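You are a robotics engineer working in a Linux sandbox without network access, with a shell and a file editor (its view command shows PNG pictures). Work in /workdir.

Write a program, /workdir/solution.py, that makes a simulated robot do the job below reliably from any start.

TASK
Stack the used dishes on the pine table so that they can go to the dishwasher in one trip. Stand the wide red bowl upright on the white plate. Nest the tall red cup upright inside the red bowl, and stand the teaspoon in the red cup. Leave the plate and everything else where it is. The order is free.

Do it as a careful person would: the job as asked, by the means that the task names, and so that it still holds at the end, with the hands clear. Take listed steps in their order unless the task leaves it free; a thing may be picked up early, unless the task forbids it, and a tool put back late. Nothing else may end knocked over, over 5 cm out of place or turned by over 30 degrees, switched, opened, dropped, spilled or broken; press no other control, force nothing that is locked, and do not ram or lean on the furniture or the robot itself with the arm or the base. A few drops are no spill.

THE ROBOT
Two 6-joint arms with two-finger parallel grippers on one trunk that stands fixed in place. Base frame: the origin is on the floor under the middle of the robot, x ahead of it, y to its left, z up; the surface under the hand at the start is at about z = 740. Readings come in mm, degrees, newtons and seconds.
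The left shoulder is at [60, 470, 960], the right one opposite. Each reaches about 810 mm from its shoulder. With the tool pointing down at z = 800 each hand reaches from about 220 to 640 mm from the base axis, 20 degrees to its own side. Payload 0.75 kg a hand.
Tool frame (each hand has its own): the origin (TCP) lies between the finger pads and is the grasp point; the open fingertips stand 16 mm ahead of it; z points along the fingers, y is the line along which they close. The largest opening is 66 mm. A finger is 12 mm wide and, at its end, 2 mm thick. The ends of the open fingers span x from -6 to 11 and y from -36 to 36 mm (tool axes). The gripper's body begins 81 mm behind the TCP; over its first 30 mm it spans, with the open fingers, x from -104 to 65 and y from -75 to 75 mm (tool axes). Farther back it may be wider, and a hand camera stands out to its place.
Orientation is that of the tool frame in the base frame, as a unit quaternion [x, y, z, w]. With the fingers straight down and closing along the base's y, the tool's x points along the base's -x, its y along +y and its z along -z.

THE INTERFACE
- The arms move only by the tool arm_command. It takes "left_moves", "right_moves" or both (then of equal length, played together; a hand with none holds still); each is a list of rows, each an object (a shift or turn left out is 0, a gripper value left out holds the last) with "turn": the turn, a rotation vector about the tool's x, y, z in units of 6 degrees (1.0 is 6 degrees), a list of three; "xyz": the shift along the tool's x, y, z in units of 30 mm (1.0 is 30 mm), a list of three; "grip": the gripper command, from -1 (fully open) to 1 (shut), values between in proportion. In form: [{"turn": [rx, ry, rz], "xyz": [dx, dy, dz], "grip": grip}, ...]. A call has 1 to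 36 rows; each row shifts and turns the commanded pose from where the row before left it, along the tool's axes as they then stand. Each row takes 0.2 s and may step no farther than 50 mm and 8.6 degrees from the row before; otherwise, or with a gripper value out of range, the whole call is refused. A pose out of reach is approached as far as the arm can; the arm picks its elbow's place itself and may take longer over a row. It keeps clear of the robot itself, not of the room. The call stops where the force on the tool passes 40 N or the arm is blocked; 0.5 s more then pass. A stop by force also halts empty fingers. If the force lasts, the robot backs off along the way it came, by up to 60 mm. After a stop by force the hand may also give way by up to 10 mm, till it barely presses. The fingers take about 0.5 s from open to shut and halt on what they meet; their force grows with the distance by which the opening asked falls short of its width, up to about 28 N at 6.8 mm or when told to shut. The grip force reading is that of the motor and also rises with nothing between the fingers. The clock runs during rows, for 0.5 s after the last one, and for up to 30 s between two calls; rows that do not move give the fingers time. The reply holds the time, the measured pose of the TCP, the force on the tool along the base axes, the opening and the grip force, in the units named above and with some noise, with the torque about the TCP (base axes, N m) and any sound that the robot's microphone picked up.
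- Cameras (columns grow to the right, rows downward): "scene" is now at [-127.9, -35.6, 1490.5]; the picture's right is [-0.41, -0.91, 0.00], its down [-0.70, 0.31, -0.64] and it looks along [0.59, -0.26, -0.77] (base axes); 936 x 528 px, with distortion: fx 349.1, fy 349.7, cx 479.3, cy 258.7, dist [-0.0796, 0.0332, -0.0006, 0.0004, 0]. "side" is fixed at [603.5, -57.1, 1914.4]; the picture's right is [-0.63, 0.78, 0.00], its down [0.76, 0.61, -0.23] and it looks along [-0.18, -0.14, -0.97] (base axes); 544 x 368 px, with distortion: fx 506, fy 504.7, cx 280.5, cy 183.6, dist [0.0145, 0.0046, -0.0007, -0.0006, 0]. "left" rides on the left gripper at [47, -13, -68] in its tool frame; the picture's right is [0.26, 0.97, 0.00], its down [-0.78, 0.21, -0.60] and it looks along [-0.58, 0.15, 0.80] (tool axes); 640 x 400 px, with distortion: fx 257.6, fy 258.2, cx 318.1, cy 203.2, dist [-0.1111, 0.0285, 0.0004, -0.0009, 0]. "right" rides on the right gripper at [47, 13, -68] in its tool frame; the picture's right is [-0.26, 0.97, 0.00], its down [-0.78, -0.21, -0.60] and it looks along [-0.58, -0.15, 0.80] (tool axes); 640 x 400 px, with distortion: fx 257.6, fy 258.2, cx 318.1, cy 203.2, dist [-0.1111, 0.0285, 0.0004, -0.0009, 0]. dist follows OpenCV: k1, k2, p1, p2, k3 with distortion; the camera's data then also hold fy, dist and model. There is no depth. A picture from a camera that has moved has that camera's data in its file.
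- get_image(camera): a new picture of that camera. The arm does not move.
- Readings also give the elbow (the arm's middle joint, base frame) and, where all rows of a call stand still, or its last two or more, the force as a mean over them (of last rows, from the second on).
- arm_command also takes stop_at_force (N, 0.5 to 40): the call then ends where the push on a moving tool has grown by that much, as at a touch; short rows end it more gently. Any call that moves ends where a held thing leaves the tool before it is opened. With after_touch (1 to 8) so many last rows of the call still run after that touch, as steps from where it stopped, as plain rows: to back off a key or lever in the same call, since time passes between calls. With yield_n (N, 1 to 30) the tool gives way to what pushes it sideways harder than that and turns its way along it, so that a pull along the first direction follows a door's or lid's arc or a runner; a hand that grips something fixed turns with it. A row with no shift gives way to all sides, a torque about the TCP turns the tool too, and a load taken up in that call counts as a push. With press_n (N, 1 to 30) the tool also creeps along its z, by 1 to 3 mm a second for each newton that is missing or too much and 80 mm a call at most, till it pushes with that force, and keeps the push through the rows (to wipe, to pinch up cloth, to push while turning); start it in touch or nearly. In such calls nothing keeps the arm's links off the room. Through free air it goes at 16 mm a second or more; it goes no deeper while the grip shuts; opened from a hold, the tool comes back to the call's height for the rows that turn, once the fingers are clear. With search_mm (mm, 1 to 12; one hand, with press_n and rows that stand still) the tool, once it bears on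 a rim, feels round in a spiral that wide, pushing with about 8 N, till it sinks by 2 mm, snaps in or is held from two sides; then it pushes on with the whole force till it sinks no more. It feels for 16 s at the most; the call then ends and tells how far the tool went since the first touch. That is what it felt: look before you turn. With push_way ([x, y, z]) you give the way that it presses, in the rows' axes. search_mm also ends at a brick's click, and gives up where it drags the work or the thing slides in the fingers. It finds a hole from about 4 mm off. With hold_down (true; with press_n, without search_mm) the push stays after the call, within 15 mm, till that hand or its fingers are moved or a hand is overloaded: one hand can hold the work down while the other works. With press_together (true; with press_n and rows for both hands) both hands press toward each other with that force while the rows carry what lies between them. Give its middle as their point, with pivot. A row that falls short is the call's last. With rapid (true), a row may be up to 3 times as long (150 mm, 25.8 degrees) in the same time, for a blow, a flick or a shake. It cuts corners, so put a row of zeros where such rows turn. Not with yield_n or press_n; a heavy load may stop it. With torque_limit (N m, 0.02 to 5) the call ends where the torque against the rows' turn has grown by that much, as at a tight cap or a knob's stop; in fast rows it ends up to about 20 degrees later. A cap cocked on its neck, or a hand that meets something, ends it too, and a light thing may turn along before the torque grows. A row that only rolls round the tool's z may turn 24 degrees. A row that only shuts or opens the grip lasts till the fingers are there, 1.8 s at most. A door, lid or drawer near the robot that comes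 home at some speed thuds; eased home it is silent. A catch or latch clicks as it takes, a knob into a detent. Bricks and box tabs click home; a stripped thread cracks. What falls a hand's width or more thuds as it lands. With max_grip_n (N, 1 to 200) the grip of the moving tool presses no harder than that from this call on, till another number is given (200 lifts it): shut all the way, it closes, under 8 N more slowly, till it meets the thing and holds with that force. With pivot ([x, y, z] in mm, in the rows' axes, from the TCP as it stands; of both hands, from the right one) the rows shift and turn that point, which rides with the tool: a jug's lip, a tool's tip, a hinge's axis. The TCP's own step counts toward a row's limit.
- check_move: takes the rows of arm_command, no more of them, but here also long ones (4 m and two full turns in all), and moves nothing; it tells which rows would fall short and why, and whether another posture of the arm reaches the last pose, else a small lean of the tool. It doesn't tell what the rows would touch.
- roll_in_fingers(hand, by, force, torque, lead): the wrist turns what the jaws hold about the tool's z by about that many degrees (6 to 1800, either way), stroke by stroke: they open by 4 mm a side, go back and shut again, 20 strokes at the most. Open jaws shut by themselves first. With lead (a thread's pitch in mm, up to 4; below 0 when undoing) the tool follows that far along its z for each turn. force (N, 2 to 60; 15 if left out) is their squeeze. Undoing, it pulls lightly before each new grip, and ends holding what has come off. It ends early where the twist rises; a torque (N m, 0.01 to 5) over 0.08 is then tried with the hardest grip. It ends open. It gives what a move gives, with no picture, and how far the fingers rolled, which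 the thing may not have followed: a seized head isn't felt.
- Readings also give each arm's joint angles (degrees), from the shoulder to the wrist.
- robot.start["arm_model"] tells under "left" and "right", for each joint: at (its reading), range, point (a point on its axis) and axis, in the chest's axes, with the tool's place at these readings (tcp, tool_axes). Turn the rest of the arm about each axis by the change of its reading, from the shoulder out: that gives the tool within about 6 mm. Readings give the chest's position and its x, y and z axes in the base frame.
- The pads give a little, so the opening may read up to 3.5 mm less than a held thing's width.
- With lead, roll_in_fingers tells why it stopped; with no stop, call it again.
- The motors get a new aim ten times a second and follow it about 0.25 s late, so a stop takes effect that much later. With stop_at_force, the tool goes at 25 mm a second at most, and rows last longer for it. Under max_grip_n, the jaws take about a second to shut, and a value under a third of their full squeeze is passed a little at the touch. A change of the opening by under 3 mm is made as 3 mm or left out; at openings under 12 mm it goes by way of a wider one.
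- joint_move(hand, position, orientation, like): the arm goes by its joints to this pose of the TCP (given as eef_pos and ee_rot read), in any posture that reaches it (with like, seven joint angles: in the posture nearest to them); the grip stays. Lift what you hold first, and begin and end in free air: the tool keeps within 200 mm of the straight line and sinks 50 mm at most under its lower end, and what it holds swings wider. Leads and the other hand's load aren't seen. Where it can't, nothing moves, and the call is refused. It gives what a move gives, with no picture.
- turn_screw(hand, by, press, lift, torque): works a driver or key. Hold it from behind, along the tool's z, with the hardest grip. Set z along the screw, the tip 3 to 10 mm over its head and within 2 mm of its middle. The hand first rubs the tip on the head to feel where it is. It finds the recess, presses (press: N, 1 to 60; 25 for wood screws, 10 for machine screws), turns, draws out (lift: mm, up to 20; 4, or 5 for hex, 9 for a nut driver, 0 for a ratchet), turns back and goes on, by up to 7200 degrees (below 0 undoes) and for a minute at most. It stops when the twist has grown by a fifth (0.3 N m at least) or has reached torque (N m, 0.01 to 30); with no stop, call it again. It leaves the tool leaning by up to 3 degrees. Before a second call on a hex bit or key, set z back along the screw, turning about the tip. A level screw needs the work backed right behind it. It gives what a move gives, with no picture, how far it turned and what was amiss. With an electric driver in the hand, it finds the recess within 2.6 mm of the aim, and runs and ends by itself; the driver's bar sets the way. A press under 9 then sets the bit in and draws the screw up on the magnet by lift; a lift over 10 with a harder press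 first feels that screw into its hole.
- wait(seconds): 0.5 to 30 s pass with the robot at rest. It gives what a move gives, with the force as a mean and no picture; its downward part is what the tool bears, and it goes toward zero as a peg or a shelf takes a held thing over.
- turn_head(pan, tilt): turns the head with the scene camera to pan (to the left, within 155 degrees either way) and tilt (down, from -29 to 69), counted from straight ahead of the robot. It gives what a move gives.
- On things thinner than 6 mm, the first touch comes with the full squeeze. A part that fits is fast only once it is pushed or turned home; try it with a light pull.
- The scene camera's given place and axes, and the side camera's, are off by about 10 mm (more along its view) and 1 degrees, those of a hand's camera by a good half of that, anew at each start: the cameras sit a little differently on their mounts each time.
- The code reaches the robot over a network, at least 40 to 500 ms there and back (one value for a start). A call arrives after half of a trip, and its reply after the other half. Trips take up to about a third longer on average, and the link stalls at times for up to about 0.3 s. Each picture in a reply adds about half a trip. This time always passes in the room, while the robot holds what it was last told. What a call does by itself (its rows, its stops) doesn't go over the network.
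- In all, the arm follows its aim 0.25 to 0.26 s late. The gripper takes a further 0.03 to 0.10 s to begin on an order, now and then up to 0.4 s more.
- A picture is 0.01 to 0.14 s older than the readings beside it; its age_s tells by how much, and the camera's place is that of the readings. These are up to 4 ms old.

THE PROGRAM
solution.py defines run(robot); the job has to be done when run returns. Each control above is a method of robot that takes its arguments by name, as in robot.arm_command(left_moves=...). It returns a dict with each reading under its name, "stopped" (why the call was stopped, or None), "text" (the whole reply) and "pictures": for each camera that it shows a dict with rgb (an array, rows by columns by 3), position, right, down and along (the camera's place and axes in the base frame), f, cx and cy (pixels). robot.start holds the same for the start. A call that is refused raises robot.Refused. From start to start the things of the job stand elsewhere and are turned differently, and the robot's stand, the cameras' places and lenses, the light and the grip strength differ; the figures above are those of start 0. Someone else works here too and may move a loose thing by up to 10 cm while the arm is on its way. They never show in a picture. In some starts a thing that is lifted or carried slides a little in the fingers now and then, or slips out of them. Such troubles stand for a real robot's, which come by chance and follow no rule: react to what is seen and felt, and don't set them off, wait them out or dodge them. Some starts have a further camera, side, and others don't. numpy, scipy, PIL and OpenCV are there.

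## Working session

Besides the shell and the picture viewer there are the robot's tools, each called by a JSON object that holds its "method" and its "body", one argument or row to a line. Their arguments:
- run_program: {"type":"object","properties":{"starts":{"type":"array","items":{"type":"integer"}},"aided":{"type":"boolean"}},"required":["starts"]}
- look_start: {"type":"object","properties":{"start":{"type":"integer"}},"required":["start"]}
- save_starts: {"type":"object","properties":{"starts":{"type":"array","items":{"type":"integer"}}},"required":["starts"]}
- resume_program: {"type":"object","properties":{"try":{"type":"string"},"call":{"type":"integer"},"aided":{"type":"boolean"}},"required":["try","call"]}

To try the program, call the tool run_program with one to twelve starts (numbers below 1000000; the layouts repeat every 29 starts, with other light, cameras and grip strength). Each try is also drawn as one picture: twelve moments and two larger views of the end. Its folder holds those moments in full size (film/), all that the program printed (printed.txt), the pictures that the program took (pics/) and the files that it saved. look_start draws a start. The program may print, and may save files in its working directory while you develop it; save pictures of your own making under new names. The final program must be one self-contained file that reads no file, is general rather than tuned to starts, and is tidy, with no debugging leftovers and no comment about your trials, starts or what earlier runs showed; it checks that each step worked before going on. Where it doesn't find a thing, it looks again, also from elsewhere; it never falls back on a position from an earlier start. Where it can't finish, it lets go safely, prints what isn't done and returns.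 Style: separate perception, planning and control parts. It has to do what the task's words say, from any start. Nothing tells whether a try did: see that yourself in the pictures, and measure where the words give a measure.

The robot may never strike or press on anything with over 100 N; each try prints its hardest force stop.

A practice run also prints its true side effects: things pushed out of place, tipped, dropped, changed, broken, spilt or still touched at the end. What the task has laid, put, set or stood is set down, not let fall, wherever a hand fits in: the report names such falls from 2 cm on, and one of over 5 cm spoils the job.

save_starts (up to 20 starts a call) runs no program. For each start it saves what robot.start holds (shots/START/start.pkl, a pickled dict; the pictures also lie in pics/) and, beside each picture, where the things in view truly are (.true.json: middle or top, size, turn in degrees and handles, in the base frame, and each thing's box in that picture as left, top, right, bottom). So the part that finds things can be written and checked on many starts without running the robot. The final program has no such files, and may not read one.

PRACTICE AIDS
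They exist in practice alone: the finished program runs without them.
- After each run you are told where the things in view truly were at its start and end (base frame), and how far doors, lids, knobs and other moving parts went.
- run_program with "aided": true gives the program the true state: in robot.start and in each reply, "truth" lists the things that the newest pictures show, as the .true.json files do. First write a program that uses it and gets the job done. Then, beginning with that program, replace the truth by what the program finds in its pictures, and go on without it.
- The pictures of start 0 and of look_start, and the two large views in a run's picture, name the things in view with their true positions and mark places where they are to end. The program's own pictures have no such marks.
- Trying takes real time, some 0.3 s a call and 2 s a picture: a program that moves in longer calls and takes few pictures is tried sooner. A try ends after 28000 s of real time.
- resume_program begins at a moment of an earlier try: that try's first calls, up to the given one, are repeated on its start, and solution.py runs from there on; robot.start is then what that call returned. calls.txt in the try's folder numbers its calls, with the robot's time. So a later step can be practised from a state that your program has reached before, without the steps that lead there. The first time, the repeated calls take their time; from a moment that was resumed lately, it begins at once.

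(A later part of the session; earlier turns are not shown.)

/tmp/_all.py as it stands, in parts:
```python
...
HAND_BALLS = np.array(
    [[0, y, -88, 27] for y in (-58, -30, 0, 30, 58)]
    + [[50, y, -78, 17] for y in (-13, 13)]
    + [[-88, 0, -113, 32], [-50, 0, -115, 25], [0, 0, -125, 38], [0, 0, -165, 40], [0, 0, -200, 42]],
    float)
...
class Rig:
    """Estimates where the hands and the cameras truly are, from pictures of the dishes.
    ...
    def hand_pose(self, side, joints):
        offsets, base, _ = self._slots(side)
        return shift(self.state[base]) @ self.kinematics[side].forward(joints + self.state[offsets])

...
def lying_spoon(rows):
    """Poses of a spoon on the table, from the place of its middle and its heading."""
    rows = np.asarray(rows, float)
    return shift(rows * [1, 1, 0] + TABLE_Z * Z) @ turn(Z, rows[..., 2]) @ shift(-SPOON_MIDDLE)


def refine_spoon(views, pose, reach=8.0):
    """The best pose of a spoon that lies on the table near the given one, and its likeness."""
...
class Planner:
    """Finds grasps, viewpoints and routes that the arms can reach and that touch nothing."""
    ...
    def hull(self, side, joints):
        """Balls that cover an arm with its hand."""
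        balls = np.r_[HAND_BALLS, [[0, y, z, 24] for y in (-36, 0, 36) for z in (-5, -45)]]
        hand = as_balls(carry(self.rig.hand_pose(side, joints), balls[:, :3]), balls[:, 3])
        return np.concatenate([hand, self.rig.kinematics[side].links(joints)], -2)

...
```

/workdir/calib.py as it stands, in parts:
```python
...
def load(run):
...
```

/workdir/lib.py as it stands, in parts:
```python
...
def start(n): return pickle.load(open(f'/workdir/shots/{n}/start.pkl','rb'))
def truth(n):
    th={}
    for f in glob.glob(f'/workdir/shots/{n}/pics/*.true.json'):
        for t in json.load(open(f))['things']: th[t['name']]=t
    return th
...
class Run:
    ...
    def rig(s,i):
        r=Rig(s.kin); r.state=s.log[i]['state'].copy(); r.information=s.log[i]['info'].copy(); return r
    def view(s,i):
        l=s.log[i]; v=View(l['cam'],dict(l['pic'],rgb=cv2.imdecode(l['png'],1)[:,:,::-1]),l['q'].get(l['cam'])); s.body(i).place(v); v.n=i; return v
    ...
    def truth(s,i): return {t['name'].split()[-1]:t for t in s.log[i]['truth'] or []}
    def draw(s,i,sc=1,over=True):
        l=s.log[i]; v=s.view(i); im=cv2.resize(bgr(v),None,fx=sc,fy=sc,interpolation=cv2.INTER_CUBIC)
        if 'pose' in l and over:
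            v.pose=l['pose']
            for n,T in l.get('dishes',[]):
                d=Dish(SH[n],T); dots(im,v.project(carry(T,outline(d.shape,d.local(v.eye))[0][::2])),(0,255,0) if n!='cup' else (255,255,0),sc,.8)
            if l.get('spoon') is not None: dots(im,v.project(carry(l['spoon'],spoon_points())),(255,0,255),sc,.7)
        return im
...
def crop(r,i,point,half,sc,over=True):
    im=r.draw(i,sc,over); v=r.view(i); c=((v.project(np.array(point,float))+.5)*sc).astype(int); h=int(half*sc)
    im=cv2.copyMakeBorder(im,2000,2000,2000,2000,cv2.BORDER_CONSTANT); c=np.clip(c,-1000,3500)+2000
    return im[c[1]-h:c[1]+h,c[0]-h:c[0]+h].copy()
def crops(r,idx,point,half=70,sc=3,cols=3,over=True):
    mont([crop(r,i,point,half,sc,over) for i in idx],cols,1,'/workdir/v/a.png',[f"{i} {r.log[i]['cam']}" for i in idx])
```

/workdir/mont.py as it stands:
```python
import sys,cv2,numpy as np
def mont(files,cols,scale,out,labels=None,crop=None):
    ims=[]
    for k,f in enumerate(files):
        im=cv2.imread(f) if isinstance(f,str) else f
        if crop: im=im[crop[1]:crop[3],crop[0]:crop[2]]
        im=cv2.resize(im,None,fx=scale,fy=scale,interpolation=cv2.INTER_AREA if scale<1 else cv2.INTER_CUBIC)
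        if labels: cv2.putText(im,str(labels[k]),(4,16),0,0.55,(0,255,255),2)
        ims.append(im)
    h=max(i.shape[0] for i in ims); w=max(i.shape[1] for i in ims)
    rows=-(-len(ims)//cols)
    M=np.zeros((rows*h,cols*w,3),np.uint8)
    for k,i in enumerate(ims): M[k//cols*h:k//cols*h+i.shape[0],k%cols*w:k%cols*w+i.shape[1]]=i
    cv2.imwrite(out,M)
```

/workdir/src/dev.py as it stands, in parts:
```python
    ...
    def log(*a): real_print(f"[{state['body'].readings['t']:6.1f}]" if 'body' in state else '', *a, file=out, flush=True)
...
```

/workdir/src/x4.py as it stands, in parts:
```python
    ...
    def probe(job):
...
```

```bash
cd /workdir && python3 - <<'E'
from lib import *
import re,collections
res=pickle.load(open('runs/017_start9/probe.pkl','rb')); r=Run('017_start9'); rig=Rig(r.kin); P=Planner(rig)
def trunk(side,q):
    h=P.hull(side,q); h=h[:len(HAND_BALLS)+6]
    return h
for side,q,path,t in res:
    if 'every' in t: continue
    k=int(re.search(r'row (\d+)',t).group(1)); why=re.search(r'\(row \d+: (.*?);',t).group(1)
    T=rig.hand_pose(side,path[k]); h=trunk(side,path[k])
    print(side[0],k,path[k].round(),T[:3,3].round(),'minx',(h[:,0]-h[:,3]).min().round(),'dbase',(np.hypot(*(h[:,:2]-r.kin[side].shoulder[:2]).T)-h[:,3]).min().round(),why)
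ok=[(trunk(s,q),s) for s,q,p,t in res if 'every' in t]
print(np.sort([(h[:,0]-h[:,3]).min() for h,s in ok])[:30].round())
print(np.sort([(np.hypot(*(h[:,:2]-r.kin[s].shoulder[:2]).T)-h[:,3]).min() for h,s in ok])[:30].round())
h=trunk('right',np.array([112,-22,136,-32,91.5,60]));print((h[:,0]-h[:,3]).min(),(np.hypot(*(h[:,:2]-r.kin['right'].shoulder[:2]).T)-h[:,3]).min())
print(start(0)['arm_model']['left']['range'])
E
```

```text
l 26 [ 111.  -59.  137.  -48.   77. -127.] [ 143.  288. 1108.] minx -7.0 dbase 26.0 the arm would meet the robot's body
l 29 [111. -64. 145. -66.  90.  58.] [ 205.  342. 1109.] minx -2.0 dbase 11.0 the arm would meet the robot's body
l 29 [ 106.  -57.  124.  -63.  110. -104.] [ 213.  397. 1186.] minx 2.0 dbase 15.0 the arm would meet the robot's body
l 12 [ 31. -51.  89. -27.  98. -57.] [ 203.  491. 1299.] minx 12.0 dbase -35.0 the arm can't take that pose from this posture
l 19 [ -19.  -60.  112.    6.   97. -100.] [ 168.  486. 1178.] minx 22.0 dbase -38.0 the arm can't take that pose from this posture
l 29 [113. -36. 124. -47.  77.  93.] [ 105.  210. 1113.] minx -49.0 dbase 132.0 the arm would meet the robot's body
l 30 [ 23. -64. 119.  14.  82. -16.] [ 164.  372. 1172.] minx 21.0 dbase -39.0 the arm can't take that pose from this posture
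l 27 [ 62. -83. 119. -41. 101. -35.] [ 166.  545. 1179.] minx -36.0 dbase -4.0 the arm would meet the robot's body
l 13 [ 49. -54.  96.  58. 102. -86.] [ -35.  327. 1305.] minx -83.0 dbase -38.0 joint 5 at its end (1 is at the shoulder)
l 11 [ 32. -46.  82. -37.  84.   7.] [ 241.  499. 1379.] minx 16.0 dbase -39.0 the arm can't take that pose from this posture
l 23 [ 14. -69. 126. -17.  83.  27.] [ 188.  498. 1139.] minx 13.0 dbase -37.0 the arm can't take that pose from this posture
l 27 [-46. -75. 140.  13.  90. -54.] [ 149.  497. 1049.] minx 16.0 dbase -40.0 the arm can't take that pose from this posture
l 29 [110. -36. 118. -48.  77. 133.] [ 114.  200. 1156.] minx -41.0 dbase 129.0 the arm would meet the robot's body
l 25 [  3. -74. 136. -15.  63. -33.] [ 217.  506. 1127.] minx 14.0 dbase -38.0 the arm can't take that pose from this posture
l 25 [-31. -69. 130.  60. 105.  77.] [ 152.  329. 1159.] minx 23.0 dbase -35.0 joint 5 at its end (1 is at the shoulder)
r 28 [ 64. -29. 140.   4. 108.  62.] [  75. -412.  989.] minx 36.0 dbase 14.0 the arm would meet the robot's body
r 18 [-28. -64. 117.  12.  99. -90.] [ 156. -477. 1150.] minx 16.0 dbase -39.0 the arm can't take that pose from this posture
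r 24 [ 69. -67. 122. -13. 100.  -2.] [ 128. -415. 1126.] minx 16.0 dbase -36.0 the arm can't take that pose from this posture
r 19 [ 77. -64. 118.   7. 100. -20.] [  57. -380. 1143.] minx -26.0 dbase -41.0 the arm can't take that pose from this posture
[-119. -110.  -79.  -56.  -31.  -30.  -22.  -21.   -7.   -6.   -5.   -3.    0.    1.    2.    3.    3.    5.    6.    8.   10.   13.   13.   16.   19.   21.   21.   26.   28.   34.]
[-37. -35. -33. -19. -13. -11. -10.  -3.   0.   5.  12.  13.  16.  22.  23.  24.  35.  36.  41.  43.  49.  51.  52.  54.  55.  57.  61.  65.  68.  68.]
-63.46953628690005 118.30033223501957
[[-175.0, 175.0], [-104.0, 70.0], [0.0, 0.0], [2.0, 178.0], [-175.0, 175.0], [-105.0, 126.0], [-175.0, 175.0]]
```

```bash
cd /workdir && grep -n -E "fit|TROUBLE" runs/015_start15/out.txt | sed -n '/ 11[0-9]\.[0-9]\]/,/TROUBLE/p' | cut -c1-330; python3 - <<'E'
from lib import *
r=Run('015_start15')
idx=[i for i,l in enumerate(r.log) if 138<l['t']<143]; print(idx)
crops(r,idx,[340,-318,840],80,3,3)
E
```

```text
74:[ 110.9]    fit ['s31', 'r32'] L  | plate [ 337.3 -318.6  740.7] t0.6 60/65 err[ 2.3 -2.5  0.7] T0 | bowl [ 336.3 -316.1  749.7] t0.5 141/153 err[ 0.6 -1.4  3.2] T0 | cup [ 656.9 -297.3  739.2] t0.2 202/220 err[ 4.8 -3.4 -0.8] T0
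80:[ 117.3]    fit ['s33', 'l34', 'r35'] L  | cup [ 655.2 -294.   758.9] t3.3 317/332 err[ 4.2 -4.2 -0.3] T2 | plate [ 337.1 -318.8  740.7] t0.6 97/110 err[ 2.1 -2.7  0.7] T0 | bowl [ 338.3 -317.7  747. ] t0.5 244/279 err[ 2.5 -3.   0.5] T0
83:[ 124.5]    fit ['s36', 'l37', 'r38'] L  | cup [ 338.9 -314.3  869.7] t0.6 207/211 err[ 3.1 -3.2  1.7] T0 | plate [ 338.1 -319.   740.7] t0.6 131/145 err[ 3.1 -2.9  0.7] T0 | bowl [ 339.2 -317.8  747. ] t0.7 230/267 err[ 3.4 -3.3  0.5] T0
90:[ 134.2]    fit ['s39', 'l40', 'r41'] L  | cup [ 341.7 -318.3  788. ] t0.3 209/224 err[ 2.6 -3.   1. ] T0 | plate [ 337.7 -318.9  740.8] t0.6 133/144 err[ 2.7 -2.8  0.8] T0 | bowl [ 339.1 -317.6  747.3] t0.7 181/230 err[ 3.2 -3.2  0.8] T0
93:[ 138.4]    fit ['s42', 'l43', 'r44'] L  | cup [ 342.  -318.4  778.8] t0.4 218/231 err[ 2.8 -3.   1.8] T0 | plate [ 337.8 -318.9  740.8] t0.6 134/146 err[ 2.7 -2.8  0.8] T0 | bowl [ 338.7 -317.6  747.4] t0.7 187/231 err[ 2.9 -3.2  0.9] T0
95:[ 142.6]    fit ['s45', 'l46', 'r47'] -  | cup [ 340.9 -312.6  773.2] t2.4 132/242 err[ 0.6 -0.6  1.2] T2 | plate [ 338.1 -319.3  740.9] t0.6 128/150 err[ 3.1 -3.2  0.9] T0
96:[ 142.6]    fit ['s45', 'l46', 'r47'] -  | plate [ 338.1 -318.9  740.9] t0.6 129/157 err[ 3.  -2.8  0.9] T0 | cup [ 364.1 -359.9  755.1] t20.0 34/223 err[ 12.  -22.6 -21.3] T2
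97:[ 142.6]    fit ['s45', 'l46', 'r47'] -  | plate [ 337.9 -318.7  740.9] t0.6 125/157 err[ 2.9 -2.6  0.9] T0 | cup [ 329.2 -269.3  879.2] t134.6 51/279 err[  7.7  -2.5 -17. ] T2
98:[ 142.6]    fit ['s45', 'l46', 'r47'] -  | plate [ 337.7 -318.9  740.9] t0.6 126/146 err[ 2.7 -2.8  0.9] T0 | cup [ 339.7 -311.6  767.2] t3.8 108/257 err[-0.5 -1.4 -5. ] T2
99:[ 142.6]    fit ['s45', 'l46', 'r47'] -  | plate [ 338.1 -318.8  740.9] t0.6 130/165 err[ 3.1 -2.7  0.9] T0 | cup [ 371.  -378.6  760. ] t44.3 71/262 err[ 11.8 -16.  -32.8] T2
100:[ 142.6] TROUBLE the cup is not in sight
[42, 43, 44, 45, 46, 47]
```

View /workdir/v/a.png

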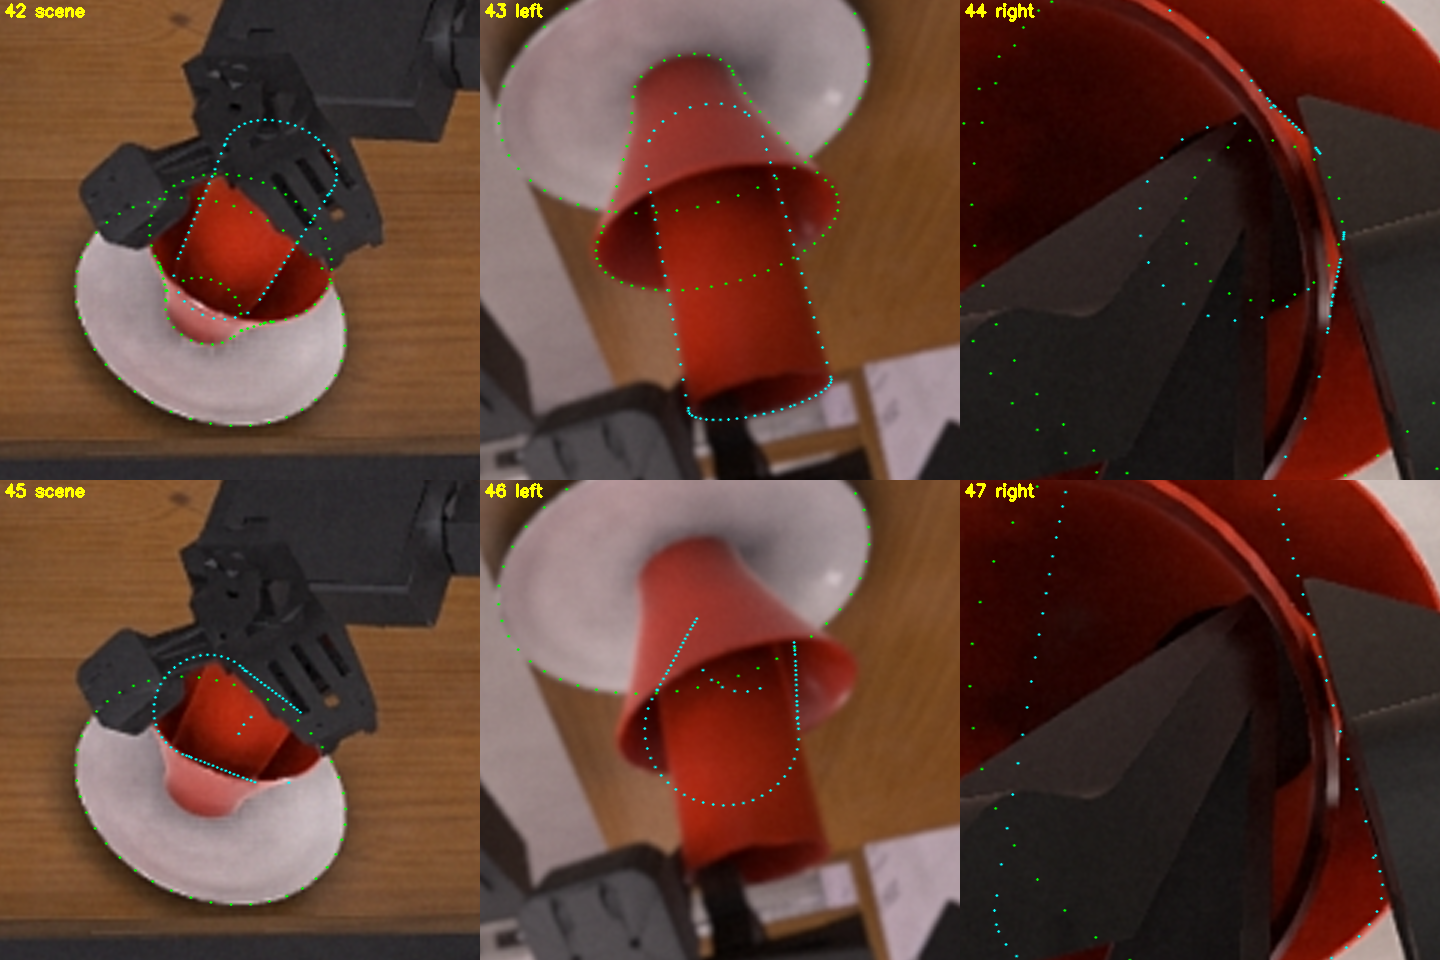

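```bash
cd /workdir && cat > t17.py <<'E'
from lib import *
import re
for d in sorted(sum((glob.glob(f'runs/{a}_*') for a in sys.argv[1:]),[])):
    r=Run(os.path.basename(d)); lines=open(d+'/out.txt').read().split('\n'); on=False; out=''
    for ln in lines:
        if 'seat_dish cup' in ln: on=True; out+=' ||'
        if on and ('locate_spoon' in ln or 'move_dish' in ln or 'put_aside' in ln): on=False
        m=re.search(r"   fit (\[.*?\])",ln)
        if on and m:
            i=int(eval(m.group(1))[0][1:]); t=r.truth(i); ds=dict(r.log[i]['dishes'])
            if 'cup' in t and 'bowl' in t and t['cup']['foot_top_z'][0]<800 and np.hypot(*(np.array(t['cup']['centre'])-t['bowl']['centre'])[:2])<30:
                e=np.hypot(*(ds['cup'][:2,3]-ds['bowl'][:2,3])) if 'cup' in ds and 'bowl' in ds else -1
                g=ds['cup'][2,3]-ds['bowl'][2,3]-19 if e>=0 else -1
                out+=f"  e{e:.1f} g{g:.0f}/{t['cup']['centre'][2]-839.5:.0f} T{t['cup']['tilt']},{t['bowl']['tilt']}"
    print(d[5:],out)
E
python3 t17.py 013 014 015
```

```text
013_start4  ||  e12.2 g11/8 T0,0  e10.2 g9/6 T5,0  e10.3 g8/6 T5,0 ||  e1.9 g11/8 T0,0  e2.1 g3/2 T0,0  e4.1 g1/0 T0,0
013_start6  ||  e1.6 g10/8 T0,0  e1.1 g3/2 T0,0  e1.7 g-0/0 T0,0
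013_start7  ||  e3.8 g10/8 T0,0  e5.1 g11/8 T2,0  e3.3 g9/6 T2,0  e5.0 g6/4 T1,0  e5.5 g1/-0 T1,0
014_start10  ||  e0.8 g24/22 T0,0  e1.5 g7/6 T0,0  e1.1 g1/-0 T1,0  e0.7 g-0/-0 T1,0
014_start11  ||  e2.6 g19/18 T1,0  e4.0 g11/10 T1,0  e1.1 g1/0 T1,0  e0.4 g1/0 T1,0
014_start12  ||  e1.7 g21/20 T0,0  e1.3 g13/12 T0,0  e0.8 g5/4 T0,0  e1.3 g1/-0 T0,0
014_start7  ||  e1.3 g22/22 T0,0  e1.8 g13/12 T0,0  e0.5 g3/2 T0,0  e2.1 g1/-0 T0,0
014_start8  ||  e2.4 g19/18 T0,0  e0.3 g3/2 T0,0  e1.7 g1/0 T0,0
014_start9 
015_start14  ||  e1.6 g19/18 T1,0  e2.5 g9/8 T1,0  e1.4 g1/-0 T2,0  e1.0 g1/-0 T2,0
015_start15  ||  e2.7 g22/20 T0,0  e3.4 g12/12 T0,0  e-1.0 g-1/6 T1,5  e-1.0 g-1/6 T1,5  e-1.0 g-1/6 T1,5  e-1.0 g-1/6 T1,5  e-1.0 g-1/6 T1,5 ||  e0.5 g22/20 T0,0  e1.2 g13/12 T0,0  e0.9 g4/4 T0,0  e0.5 g1/0 T1,0
015_start17  ||  e1.0 g21/20 T0,0  e0.8 g12/10 T0,0  e0.1 g3/2 T0,0  e0.5 g2/0 T0,0
015_start18  ||  e1.1 g22/20 T0,0  e0.8 g13/12 T0,0  e0.6 g5/4 T0,0  e1.2 g1/-0 T0,0
015_start19  ||  e0.7 g21/20 T0,0  e1.1 g6/6 T0,0  e0.3 g3/0 T0,0  e1.9 g1/0 T0,0
015_start21  ||  e0.7 g20/18 T0,0  e0.8 g10/8 T0,0  e1.1 g2/-0 T0,0  e2.0 g1/-0 T0,0
015_start22  ||  e2.7 g23/22 T0,0  e1.8 g11/10 T0,0  e4.4 g4/6 T1,6  e0.2 g1/-0 T1,0  e2.5 g1/-0 T1,0
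015_start24  ||  e1.5 g21/20 T0,0  e1.1 g12/10 T0,0  e0.5 g2/2 T0,0  e0.5 g1/0 T0,0
015_start25  ||  e1.1 g23/22 T0,0  e0.9 g14/12 T0,0  e0.3 g5/4 T0,0  e1.8 g0/0 T0,0
015_start26  ||  e1.2 g19/18 T1,0  e0.8 g2/-0 T1,0  e0.9 g1/-0 T1,0
015_start27  ||  e2.1 g22/22 T0,0  e0.4 g13/12 T1,0  e0.2 g3/2 T1,0  e0.9 g1/-0 T1,0
015_start9  ||  e1.8 g22/20 T0,0  e1.5 g12/10 T0,0  e0.1 g2/0 T0,0  e0.7 g1/0 T0,0
```

```bash
cd /workdir && python3 - <<'E'
from lib import *
r=Run('015_start22')
views=[r.view(i) for i in (51,52,53)]
T=lying_spoon([339,157,123])
print([refine_spoon([v],T)[1] for v in views], refine_spoon(views,T)[1])
ims=[r.draw(i,1) for i in (51,52,53)]
ims[0]=ims[0][40:440,150:790]
ims+= [cv2.resize(crop(r,i,[337,155,747],50,6,False),(640,640))[120:520] for i in (51,52,53)]
mont(ims,3,1,'v/a.png',['']*6)
E
```

```text
[np.float32(0.47291046), np.float32(0.26718774), np.float32(0.003777441)] 0.7227806
```

View /workdir/v/a.png

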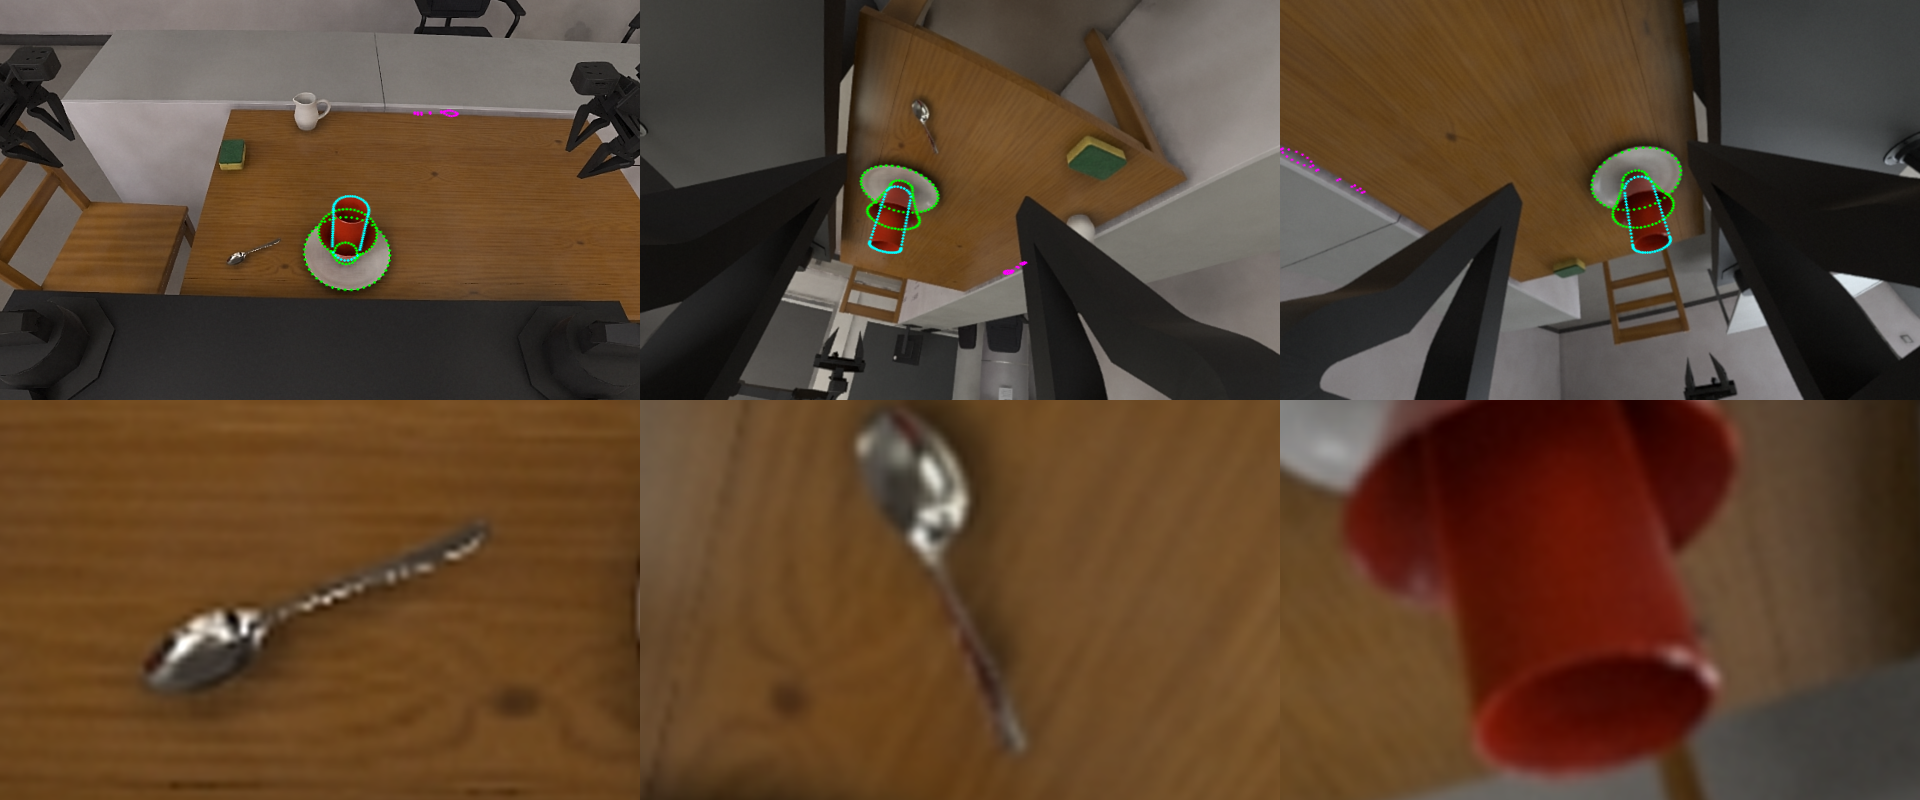

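```bash
cd /workdir && wc -l src/*.py && cat build.sh && cat src/p1_geometry.py
```

```text
    70 src/base0.py
    70 src/dev.py
    29 src/exp1.py
    29 src/exp2.py
    27 src/exp3.py
    18 src/exp4.py
   325 src/p1_geometry.py
   594 src/p2_perception.py
   328 src/p3_planning.py
   155 src/p4_control.py
   412 src/p5_job.py
    82 src/vis0.py
    14 src/x1.py
    30 src/x2.py
    32 src/x3.py
    20 src/x4.py
  2235 total
#!/bin/bash
# ./build.sh        -> dev build (logging);   ./build.sh final -> clean program
cd /workdir
if [ "$1" = final ]; then cat src/p[1-9]_*.py > solution.py; else cat src/p[1-9]_*.py $1 src/dev.py > solution.py; fi
python3 -m py_compile solution.py && wc -l solution.py
"""Stack the dishes: the bowl on the plate, the cup in the bowl, the teaspoon in the cup.

Parts: geometry and models, perception, planning, control, and the job itself.
Units are mm and degrees; poses are 4 x 4 matrices in the base frame.
"""
from dataclasses import dataclass, field, replace
from itertools import product

import cv2
import numpy as np
from scipy.spatial import cKDTree
from scipy.spatial.transform import Rotation

# ======================================================================================
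# Geometry and models
# ======================================================================================

X, Y, Z = np.eye(3)
SIDES = ("left", "right")
TABLE_Z = 740.0
PLATFORM_TOP, PLATFORM_FRONT = 833.0, 192.0  # the slab that the arms stand on


class Trouble(Exception):
    """A step did not work; the job looks again and tries anew."""


def other_side(side):
    return SIDES[1 - SIDES.index(side)]


def unit(v):
    return v / np.maximum(np.linalg.norm(v, axis=-1, keepdims=True), 1e-9)


def grid(*axes):
    """All combinations of the values on the axes, one to a row."""
    return np.stack(np.meshgrid(*axes, indexing="ij"), -1).reshape(-1, len(axes)).astype(float)


def span(half, step):
    return np.arange(-half, half + step / 2, step)


def shift(offset):
    offset = np.asarray(offset, float)
    pose = np.tile(np.eye(4), offset.shape[:-1] + (1, 1))
    pose[..., :3, 3] = offset
    return pose


def spin(rotvec):
    """The pose that turns by a rotation vector."""
    rotvec = np.asarray(rotvec, float)
    pose = shift(np.zeros(rotvec.shape))
    matrices = Rotation.from_rotvec(np.nan_to_num(rotvec).reshape(-1, 3), degrees=True).as_matrix()
    pose[..., :3, :3] = matrices.reshape(rotvec.shape + (3,))
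    return pose


def turn(axis, angle):
    return spin(np.asarray(angle, float)[..., None] * axis)


def rotvec_of(pose):
    return Rotation.from_matrix(pose[..., :3, :3]).as_rotvec(degrees=True)


def inverse(pose):
    back = shift(np.zeros(pose.shape[:-2] + (3,)))
    back[..., :3, :3] = np.swapaxes(pose[..., :3, :3], -1, -2)
    return back @ shift(-pose[..., :3, 3])


def carry(pose, points):
    """Points (n, 3) given in the frames of the poses, in the base frame."""
    return points @ np.swapaxes(pose[..., :3, :3], -1, -2) + pose[..., None, :3, 3]


def twist_about(point, twist):
    """The motion that turns by twist[:3] about the point and shifts by twist[3:]."""
    return shift(point + twist[3:]) @ spin(twist[:3]) @ shift(-point)


def blend(start, end, parts):
    """Poses on the straight way from one pose to another."""
    parts = np.asarray(parts, float)[:, None]
    poses = start @ spin(parts * rotvec_of(inverse(start) @ end))
    poses[:, :3, 3] = start[:3, 3] + parts * (end[:3, 3] - start[:3, 3])
    return poses


def resample(rows, marks, at):
    """Interpolate the rows, which belong to the marks, at other marks."""
    return np.stack([np.interp(at, marks, column) for column in np.transpose(rows)], -1)


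def angle_between(a, b):
    return np.degrees(np.arccos(np.clip(np.sum(unit(a) * unit(b), -1), -1, 1)))


def upright_to(axis):
    """The least turn that takes z to the axis."""
    return spin(unit(np.cross(Z, axis) + 1e-7 * X) * np.asarray(angle_between(axis, Z))[..., None])


def as_balls(points, radius=0.0):
    return np.concatenate([points, np.broadcast_to(radius, points.shape[:-1])[..., None]], -1)


def circle(radius, height, count):
    a = np.arange(count) * 2 * np.pi / count
    return np.c_[radius * np.cos(a), radius * np.sin(a), np.full(count, float(height))]


@dataclass(frozen=True)
class Shape:
    """A dish as a thin shell of revolution about z, with its foot at z = 0."""

    name: str
    colour: str
    heights: tuple
    radii: tuple
    floor_radius: float
    floor_height: float

    @property
    def height(self):
        return self.heights[-1]

    @property
    def rim(self):
        return self.radii[-1]

    def radius(self, z):
        return np.interp(z, self.heights, self.radii)

    def slope(self, z):
        return (self.radius(z + 1) - self.radius(z - 1)) / 2

    def skin(self, scale=1.0):
        """Points spread over the wall."""
        levels = np.linspace(3, self.height - 1, 6)
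        return np.concatenate([circle(self.radius(z) * scale, z, 16) for z in levels])

    def distance(self, points):
        """Distance from points in the dish's frame to its wall or floor."""
        z, r = points[..., 2], np.hypot(points[..., 0], points[..., 1])
        beyond = np.maximum(np.maximum(z - self.height, -z), 0)
        wall = np.hypot(beyond, r - self.radius(z) + WALL / 2) - WALL / 2
        floor = np.hypot(np.maximum(r - self.floor_radius, 0),
                         np.maximum(np.maximum(z - self.floor_height, -z), 0))
        return np.minimum(wall, floor)


WALL = 2.5
PLATE = Shape("plate", "white", (0, 7, 20), (60, 70, 99.7), 62, 6.5)
BOWL = Shape("bowl", "red", (0, 6, 15, 25, 40, 55, 72, 89),
             (28, 29.7, 31.2, 34.2, 40.3, 46.4, 53.9, 63.1), 26.3, 8)
CUP = Shape("cup", "red", (0, 6, 40, 75, 110, 146), (28.4, 31.5, 32.7, 33.5, 34.3, 35.5), 28.4, 7)
SUPPORT = {BOWL: PLATE, CUP: BOWL}
SEAT = {BOWL: 6.5, CUP: 19.0}  # height of a dish's foot over the foot of its support
PLAY = {BOWL: 20.0, CUP: 10.0}  # how far from the middle of its support a dish may stand


@dataclass
class Dish:
    """A dish, and how sure its pose is: across (mm), in height (mm) and in tilt (degrees)."""

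    shape: Shape
    pose: np.ndarray
    doubt: tuple = (30.0, 0.3, 0.1)

    @property
    def foot(self):
        return self.pose[:3, 3]

    @property
    def tilt(self):
        return angle_between(self.pose[:3, 2], Z)

    def local(self, points):
        return (points - self.foot) @ self.pose[:3, :3]

    def moved_from(self, pose):
        """How far the foot or the rim lies from where it would in another pose."""
        axis = np.array([0 * Z, self.shape.height * Z])
        return np.linalg.norm(carry(self.pose, axis) - carry(pose, axis), axis=1).max()


# The spoon's frame has its origin under the handle's end, x toward its bowl and z up.
# Its cross-sections are: x, half its width, z.
SPOON = np.array([[0, 3.5, 2.5], [10, 4.7, 2], [22, 4.8, 2.3], [50, 3.9, 7.2], [86, 2.4, 13], [96, 4, 11.5],
                  [103, 10, 10.5], [111, 13.6, 10], [119, 14.5, 10], [127, 12.8, 10], [135, 8, 10], [140, 2, 10]])
SPOON_TIP = SPOON[-1] * [1, 0, 1]
SPOON_MIDDLE = np.array([70.0, 0, 0])


def spoon_points():
    """Points along both edges of the spoon."""
    return np.r_[SPOON, SPOON * [1, -1, 1]]


# The hand in the tool frame. A finger's cross-sections are: z, least x, greatest x, thickness.
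FULL_OPENING = 66.0
FINGER = np.array([[16, -1, 9, 2], [0, -4, 13, 7], [-20, -10, 18, 14], [-40, -21, 27, 24],
                   [-60, -28, 28, 27]], float)
FINGER_OUTLINE = np.array([[-6, 0, -14], [-0.7, 0, 16], [8.9, 0, 16], [8.9, 1.6, 16], [16.3, 11, -14]])
PAD_X = 4.0
PINCH = np.array([PAD_X, 0, 14])  # where the fingertips hold the spoon
HAND_BALLS = np.array(
    [[0, y, -88, 27] for y in (-58, -30, 0, 30, 58)]
    + [[50, y, -78, 17] for y in (-13, 13)]
    + [[-88, 0, -113, 32], [-50, 0, -115, 25], [0, 0, -125, 38], [0, 0, -165, 40], [0, 0, -200, 42]],
    float)


def finger_points(opening, step=5.0):
    """Points along the edges of both fingers."""
    z = np.arange(16, -61, -step)
    low, high, thick = (np.interp(-z, -FINGER[:, 0], FINGER[:, k]) for k in (1, 2, 3))
    return np.concatenate([np.c_[x, sign * (opening / 2 + y), z]
                           for x in (low, high) for y in (0 * z, thick) for sign in (-1, 1)])


class Kinematics:
    """A six-joint arm with a roll, pitch, roll wrist. All methods take batches."""

    JOINTS = [0, 1, 3, 4, 5, 6]  # the third of the seven readings is a fixed joint
    LINK_TO_TOOL = turn(Y, 90)

    def __init__(self, model, chest):
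        points, axes = np.array(model["point"]), np.array(model["axis"])
        self.shoulder = points[1] + chest
        upper = points[3] - points[1]
        self.upper = np.linalg.norm(upper)
        self.fore = np.linalg.norm(points[5] - points[3])
        self.hand = np.linalg.norm(model["tcp"] - points[5])
        self.sense = np.sign(axes[0][2])
        self.crank = np.degrees(np.arcsin(unit(upper) @ np.cross(axes[1], Z))) - model["at"][1]
        self.low, self.high = np.array(model["range"])[self.JOINTS].T

    def frames(self, q):
        """The frame after each joint, with x along the link, and last the tool's."""
        waist = shift(self.shoulder) @ turn(Z, self.sense * q[..., 0])
        upper = waist @ turn(Y, q[..., 1] + self.crank - 90)
        fore = upper @ shift(self.upper * X) @ turn(Y, q[..., 2] - self.crank)
        rolled = fore @ shift(self.fore * X) @ turn(X, self.sense * q[..., 3])
        pitched = rolled @ turn(Y, q[..., 4])
        hand = pitched @ turn(X, self.sense * q[..., 5])
        return waist, upper, fore, rolled, pitched, hand, hand @ shift(self.hand * X) @ self.LINK_TO_TOOL

    def forward(self, q):
        return self.frames(q)[-1]

    def links(self, q):
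        """Balls that cover the upper arm and the forearm."""
        _, upper, fore, *_ = self.frames(q)
        parts = np.linspace(0.15, 1, 6)[:, None] * X
        return as_balls(np.concatenate([carry(upper, parts * self.upper), carry(fore, parts * self.fore)], -2), 48.0)

    def twists(self, q, point):
        """For each joint, the turn and the shift of the point that one degree gives (6 x 6)."""
        columns = []
        for frame, axis in zip(self.frames(q), (Z * self.sense, Y, Y, X * self.sense, Y, X * self.sense)):
            axis = frame[:3, :3] @ axis
            columns.append(np.r_[axis, np.radians(np.cross(axis, point - frame[:3, 3]))])
        return np.array(columns).T

    def solve(self, pose):
        """Joint angles for a pose of the tool, elbow up and wrist bent down; NaN out of reach."""
        wrist = pose[..., :3, 3] - self.hand * pose[..., :3, 2] - self.shoulder
        reach = np.linalg.norm(wrist, axis=-1)
        reach = np.where((reach < self.upper + self.fore) & (reach > 100), reach, np.nan)
        waist = np.degrees(np.arctan2(wrist[..., 1], wrist[..., 0]))
        lift = np.arccos((self.upper**2 + reach**2 - self.fore**2) / (2 * self.upper * reach))
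        bend = np.arccos((reach**2 - self.upper**2 - self.fore**2) / (2 * self.upper * self.fore))
        shoulder = 90 - np.degrees(np.arcsin(wrist[..., 2] / reach) + lift) - self.crank
        elbow = np.degrees(bend) + self.crank
        rest = turn(Y, 90 - shoulder - elbow) @ turn(Z, -waist) @ pose @ inverse(self.LINK_TO_TOOL)
        pitch = np.degrees(np.arccos(np.clip(rest[..., 0, 0], -1, 1)))
        roll = np.degrees(np.arctan2(rest[..., 1, 0], -rest[..., 2, 0]))
        twist = np.degrees(np.arctan2(rest[..., 0, 1], rest[..., 0, 2]))
        return np.stack([self.sense * waist, shoulder, elbow, self.sense * roll, pitch, self.sense * twist], -1)


@dataclass
class Scene:
    """What is known to be on the table."""

    dishes: dict = field(default_factory=dict)  # Shape -> Dish
    spoon: np.ndarray = None  # its pose, if it has been found
    clutter: cKDTree = None  # points that fill the other things
    spots: np.ndarray = None  # points on the table, well inside its edge

    def seat(self, shape):
        """Where a dish's foot belongs."""
        return self.dishes[SUPPORT[shape]].foot + SEAT[shape] * Z

    def seated(self, shape):
        """Whether a dish stands upright in the middle of its support."""
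        if shape not in self.dishes or SUPPORT[shape] not in self.dishes:
            return False
        dish = self.dishes[shape]
        miss = dish.foot - self.seat(shape)
        return np.hypot(*miss[:2]) < PLAY[shape] and abs(miss[2]) < 9 and dish.tilt < 7

    def rests_in(self, shape, other):
        """Whether one dish is in or over another."""
        return np.hypot(*self.dishes[other].local(self.dishes[shape].foot)[:2]) < other.rim

    def without(self, *shapes):
        return replace(self, dishes={shape: dish for shape, dish in self.dishes.items() if shape not in shapes})

    def clearance(self, balls):
        """Least distance from balls (..., n, 4) to the platform and the things on the table."""
        points = np.nan_to_num(balls[..., :3])
        gaps = np.hypot(np.maximum(points[..., 0] - PLATFORM_FRONT, 0), np.maximum(points[..., 2] - PLATFORM_TOP, 0))
        for dish in self.dishes.values():
            gaps = np.minimum(gaps, dish.shape.distance(dish.local(points)))
        if self.clutter is not None:
            gaps = np.minimum(gaps, self.clutter.query(points, distance_upper_bound=100)[0])
        return (gaps - balls[..., 3]).min(-1)
```

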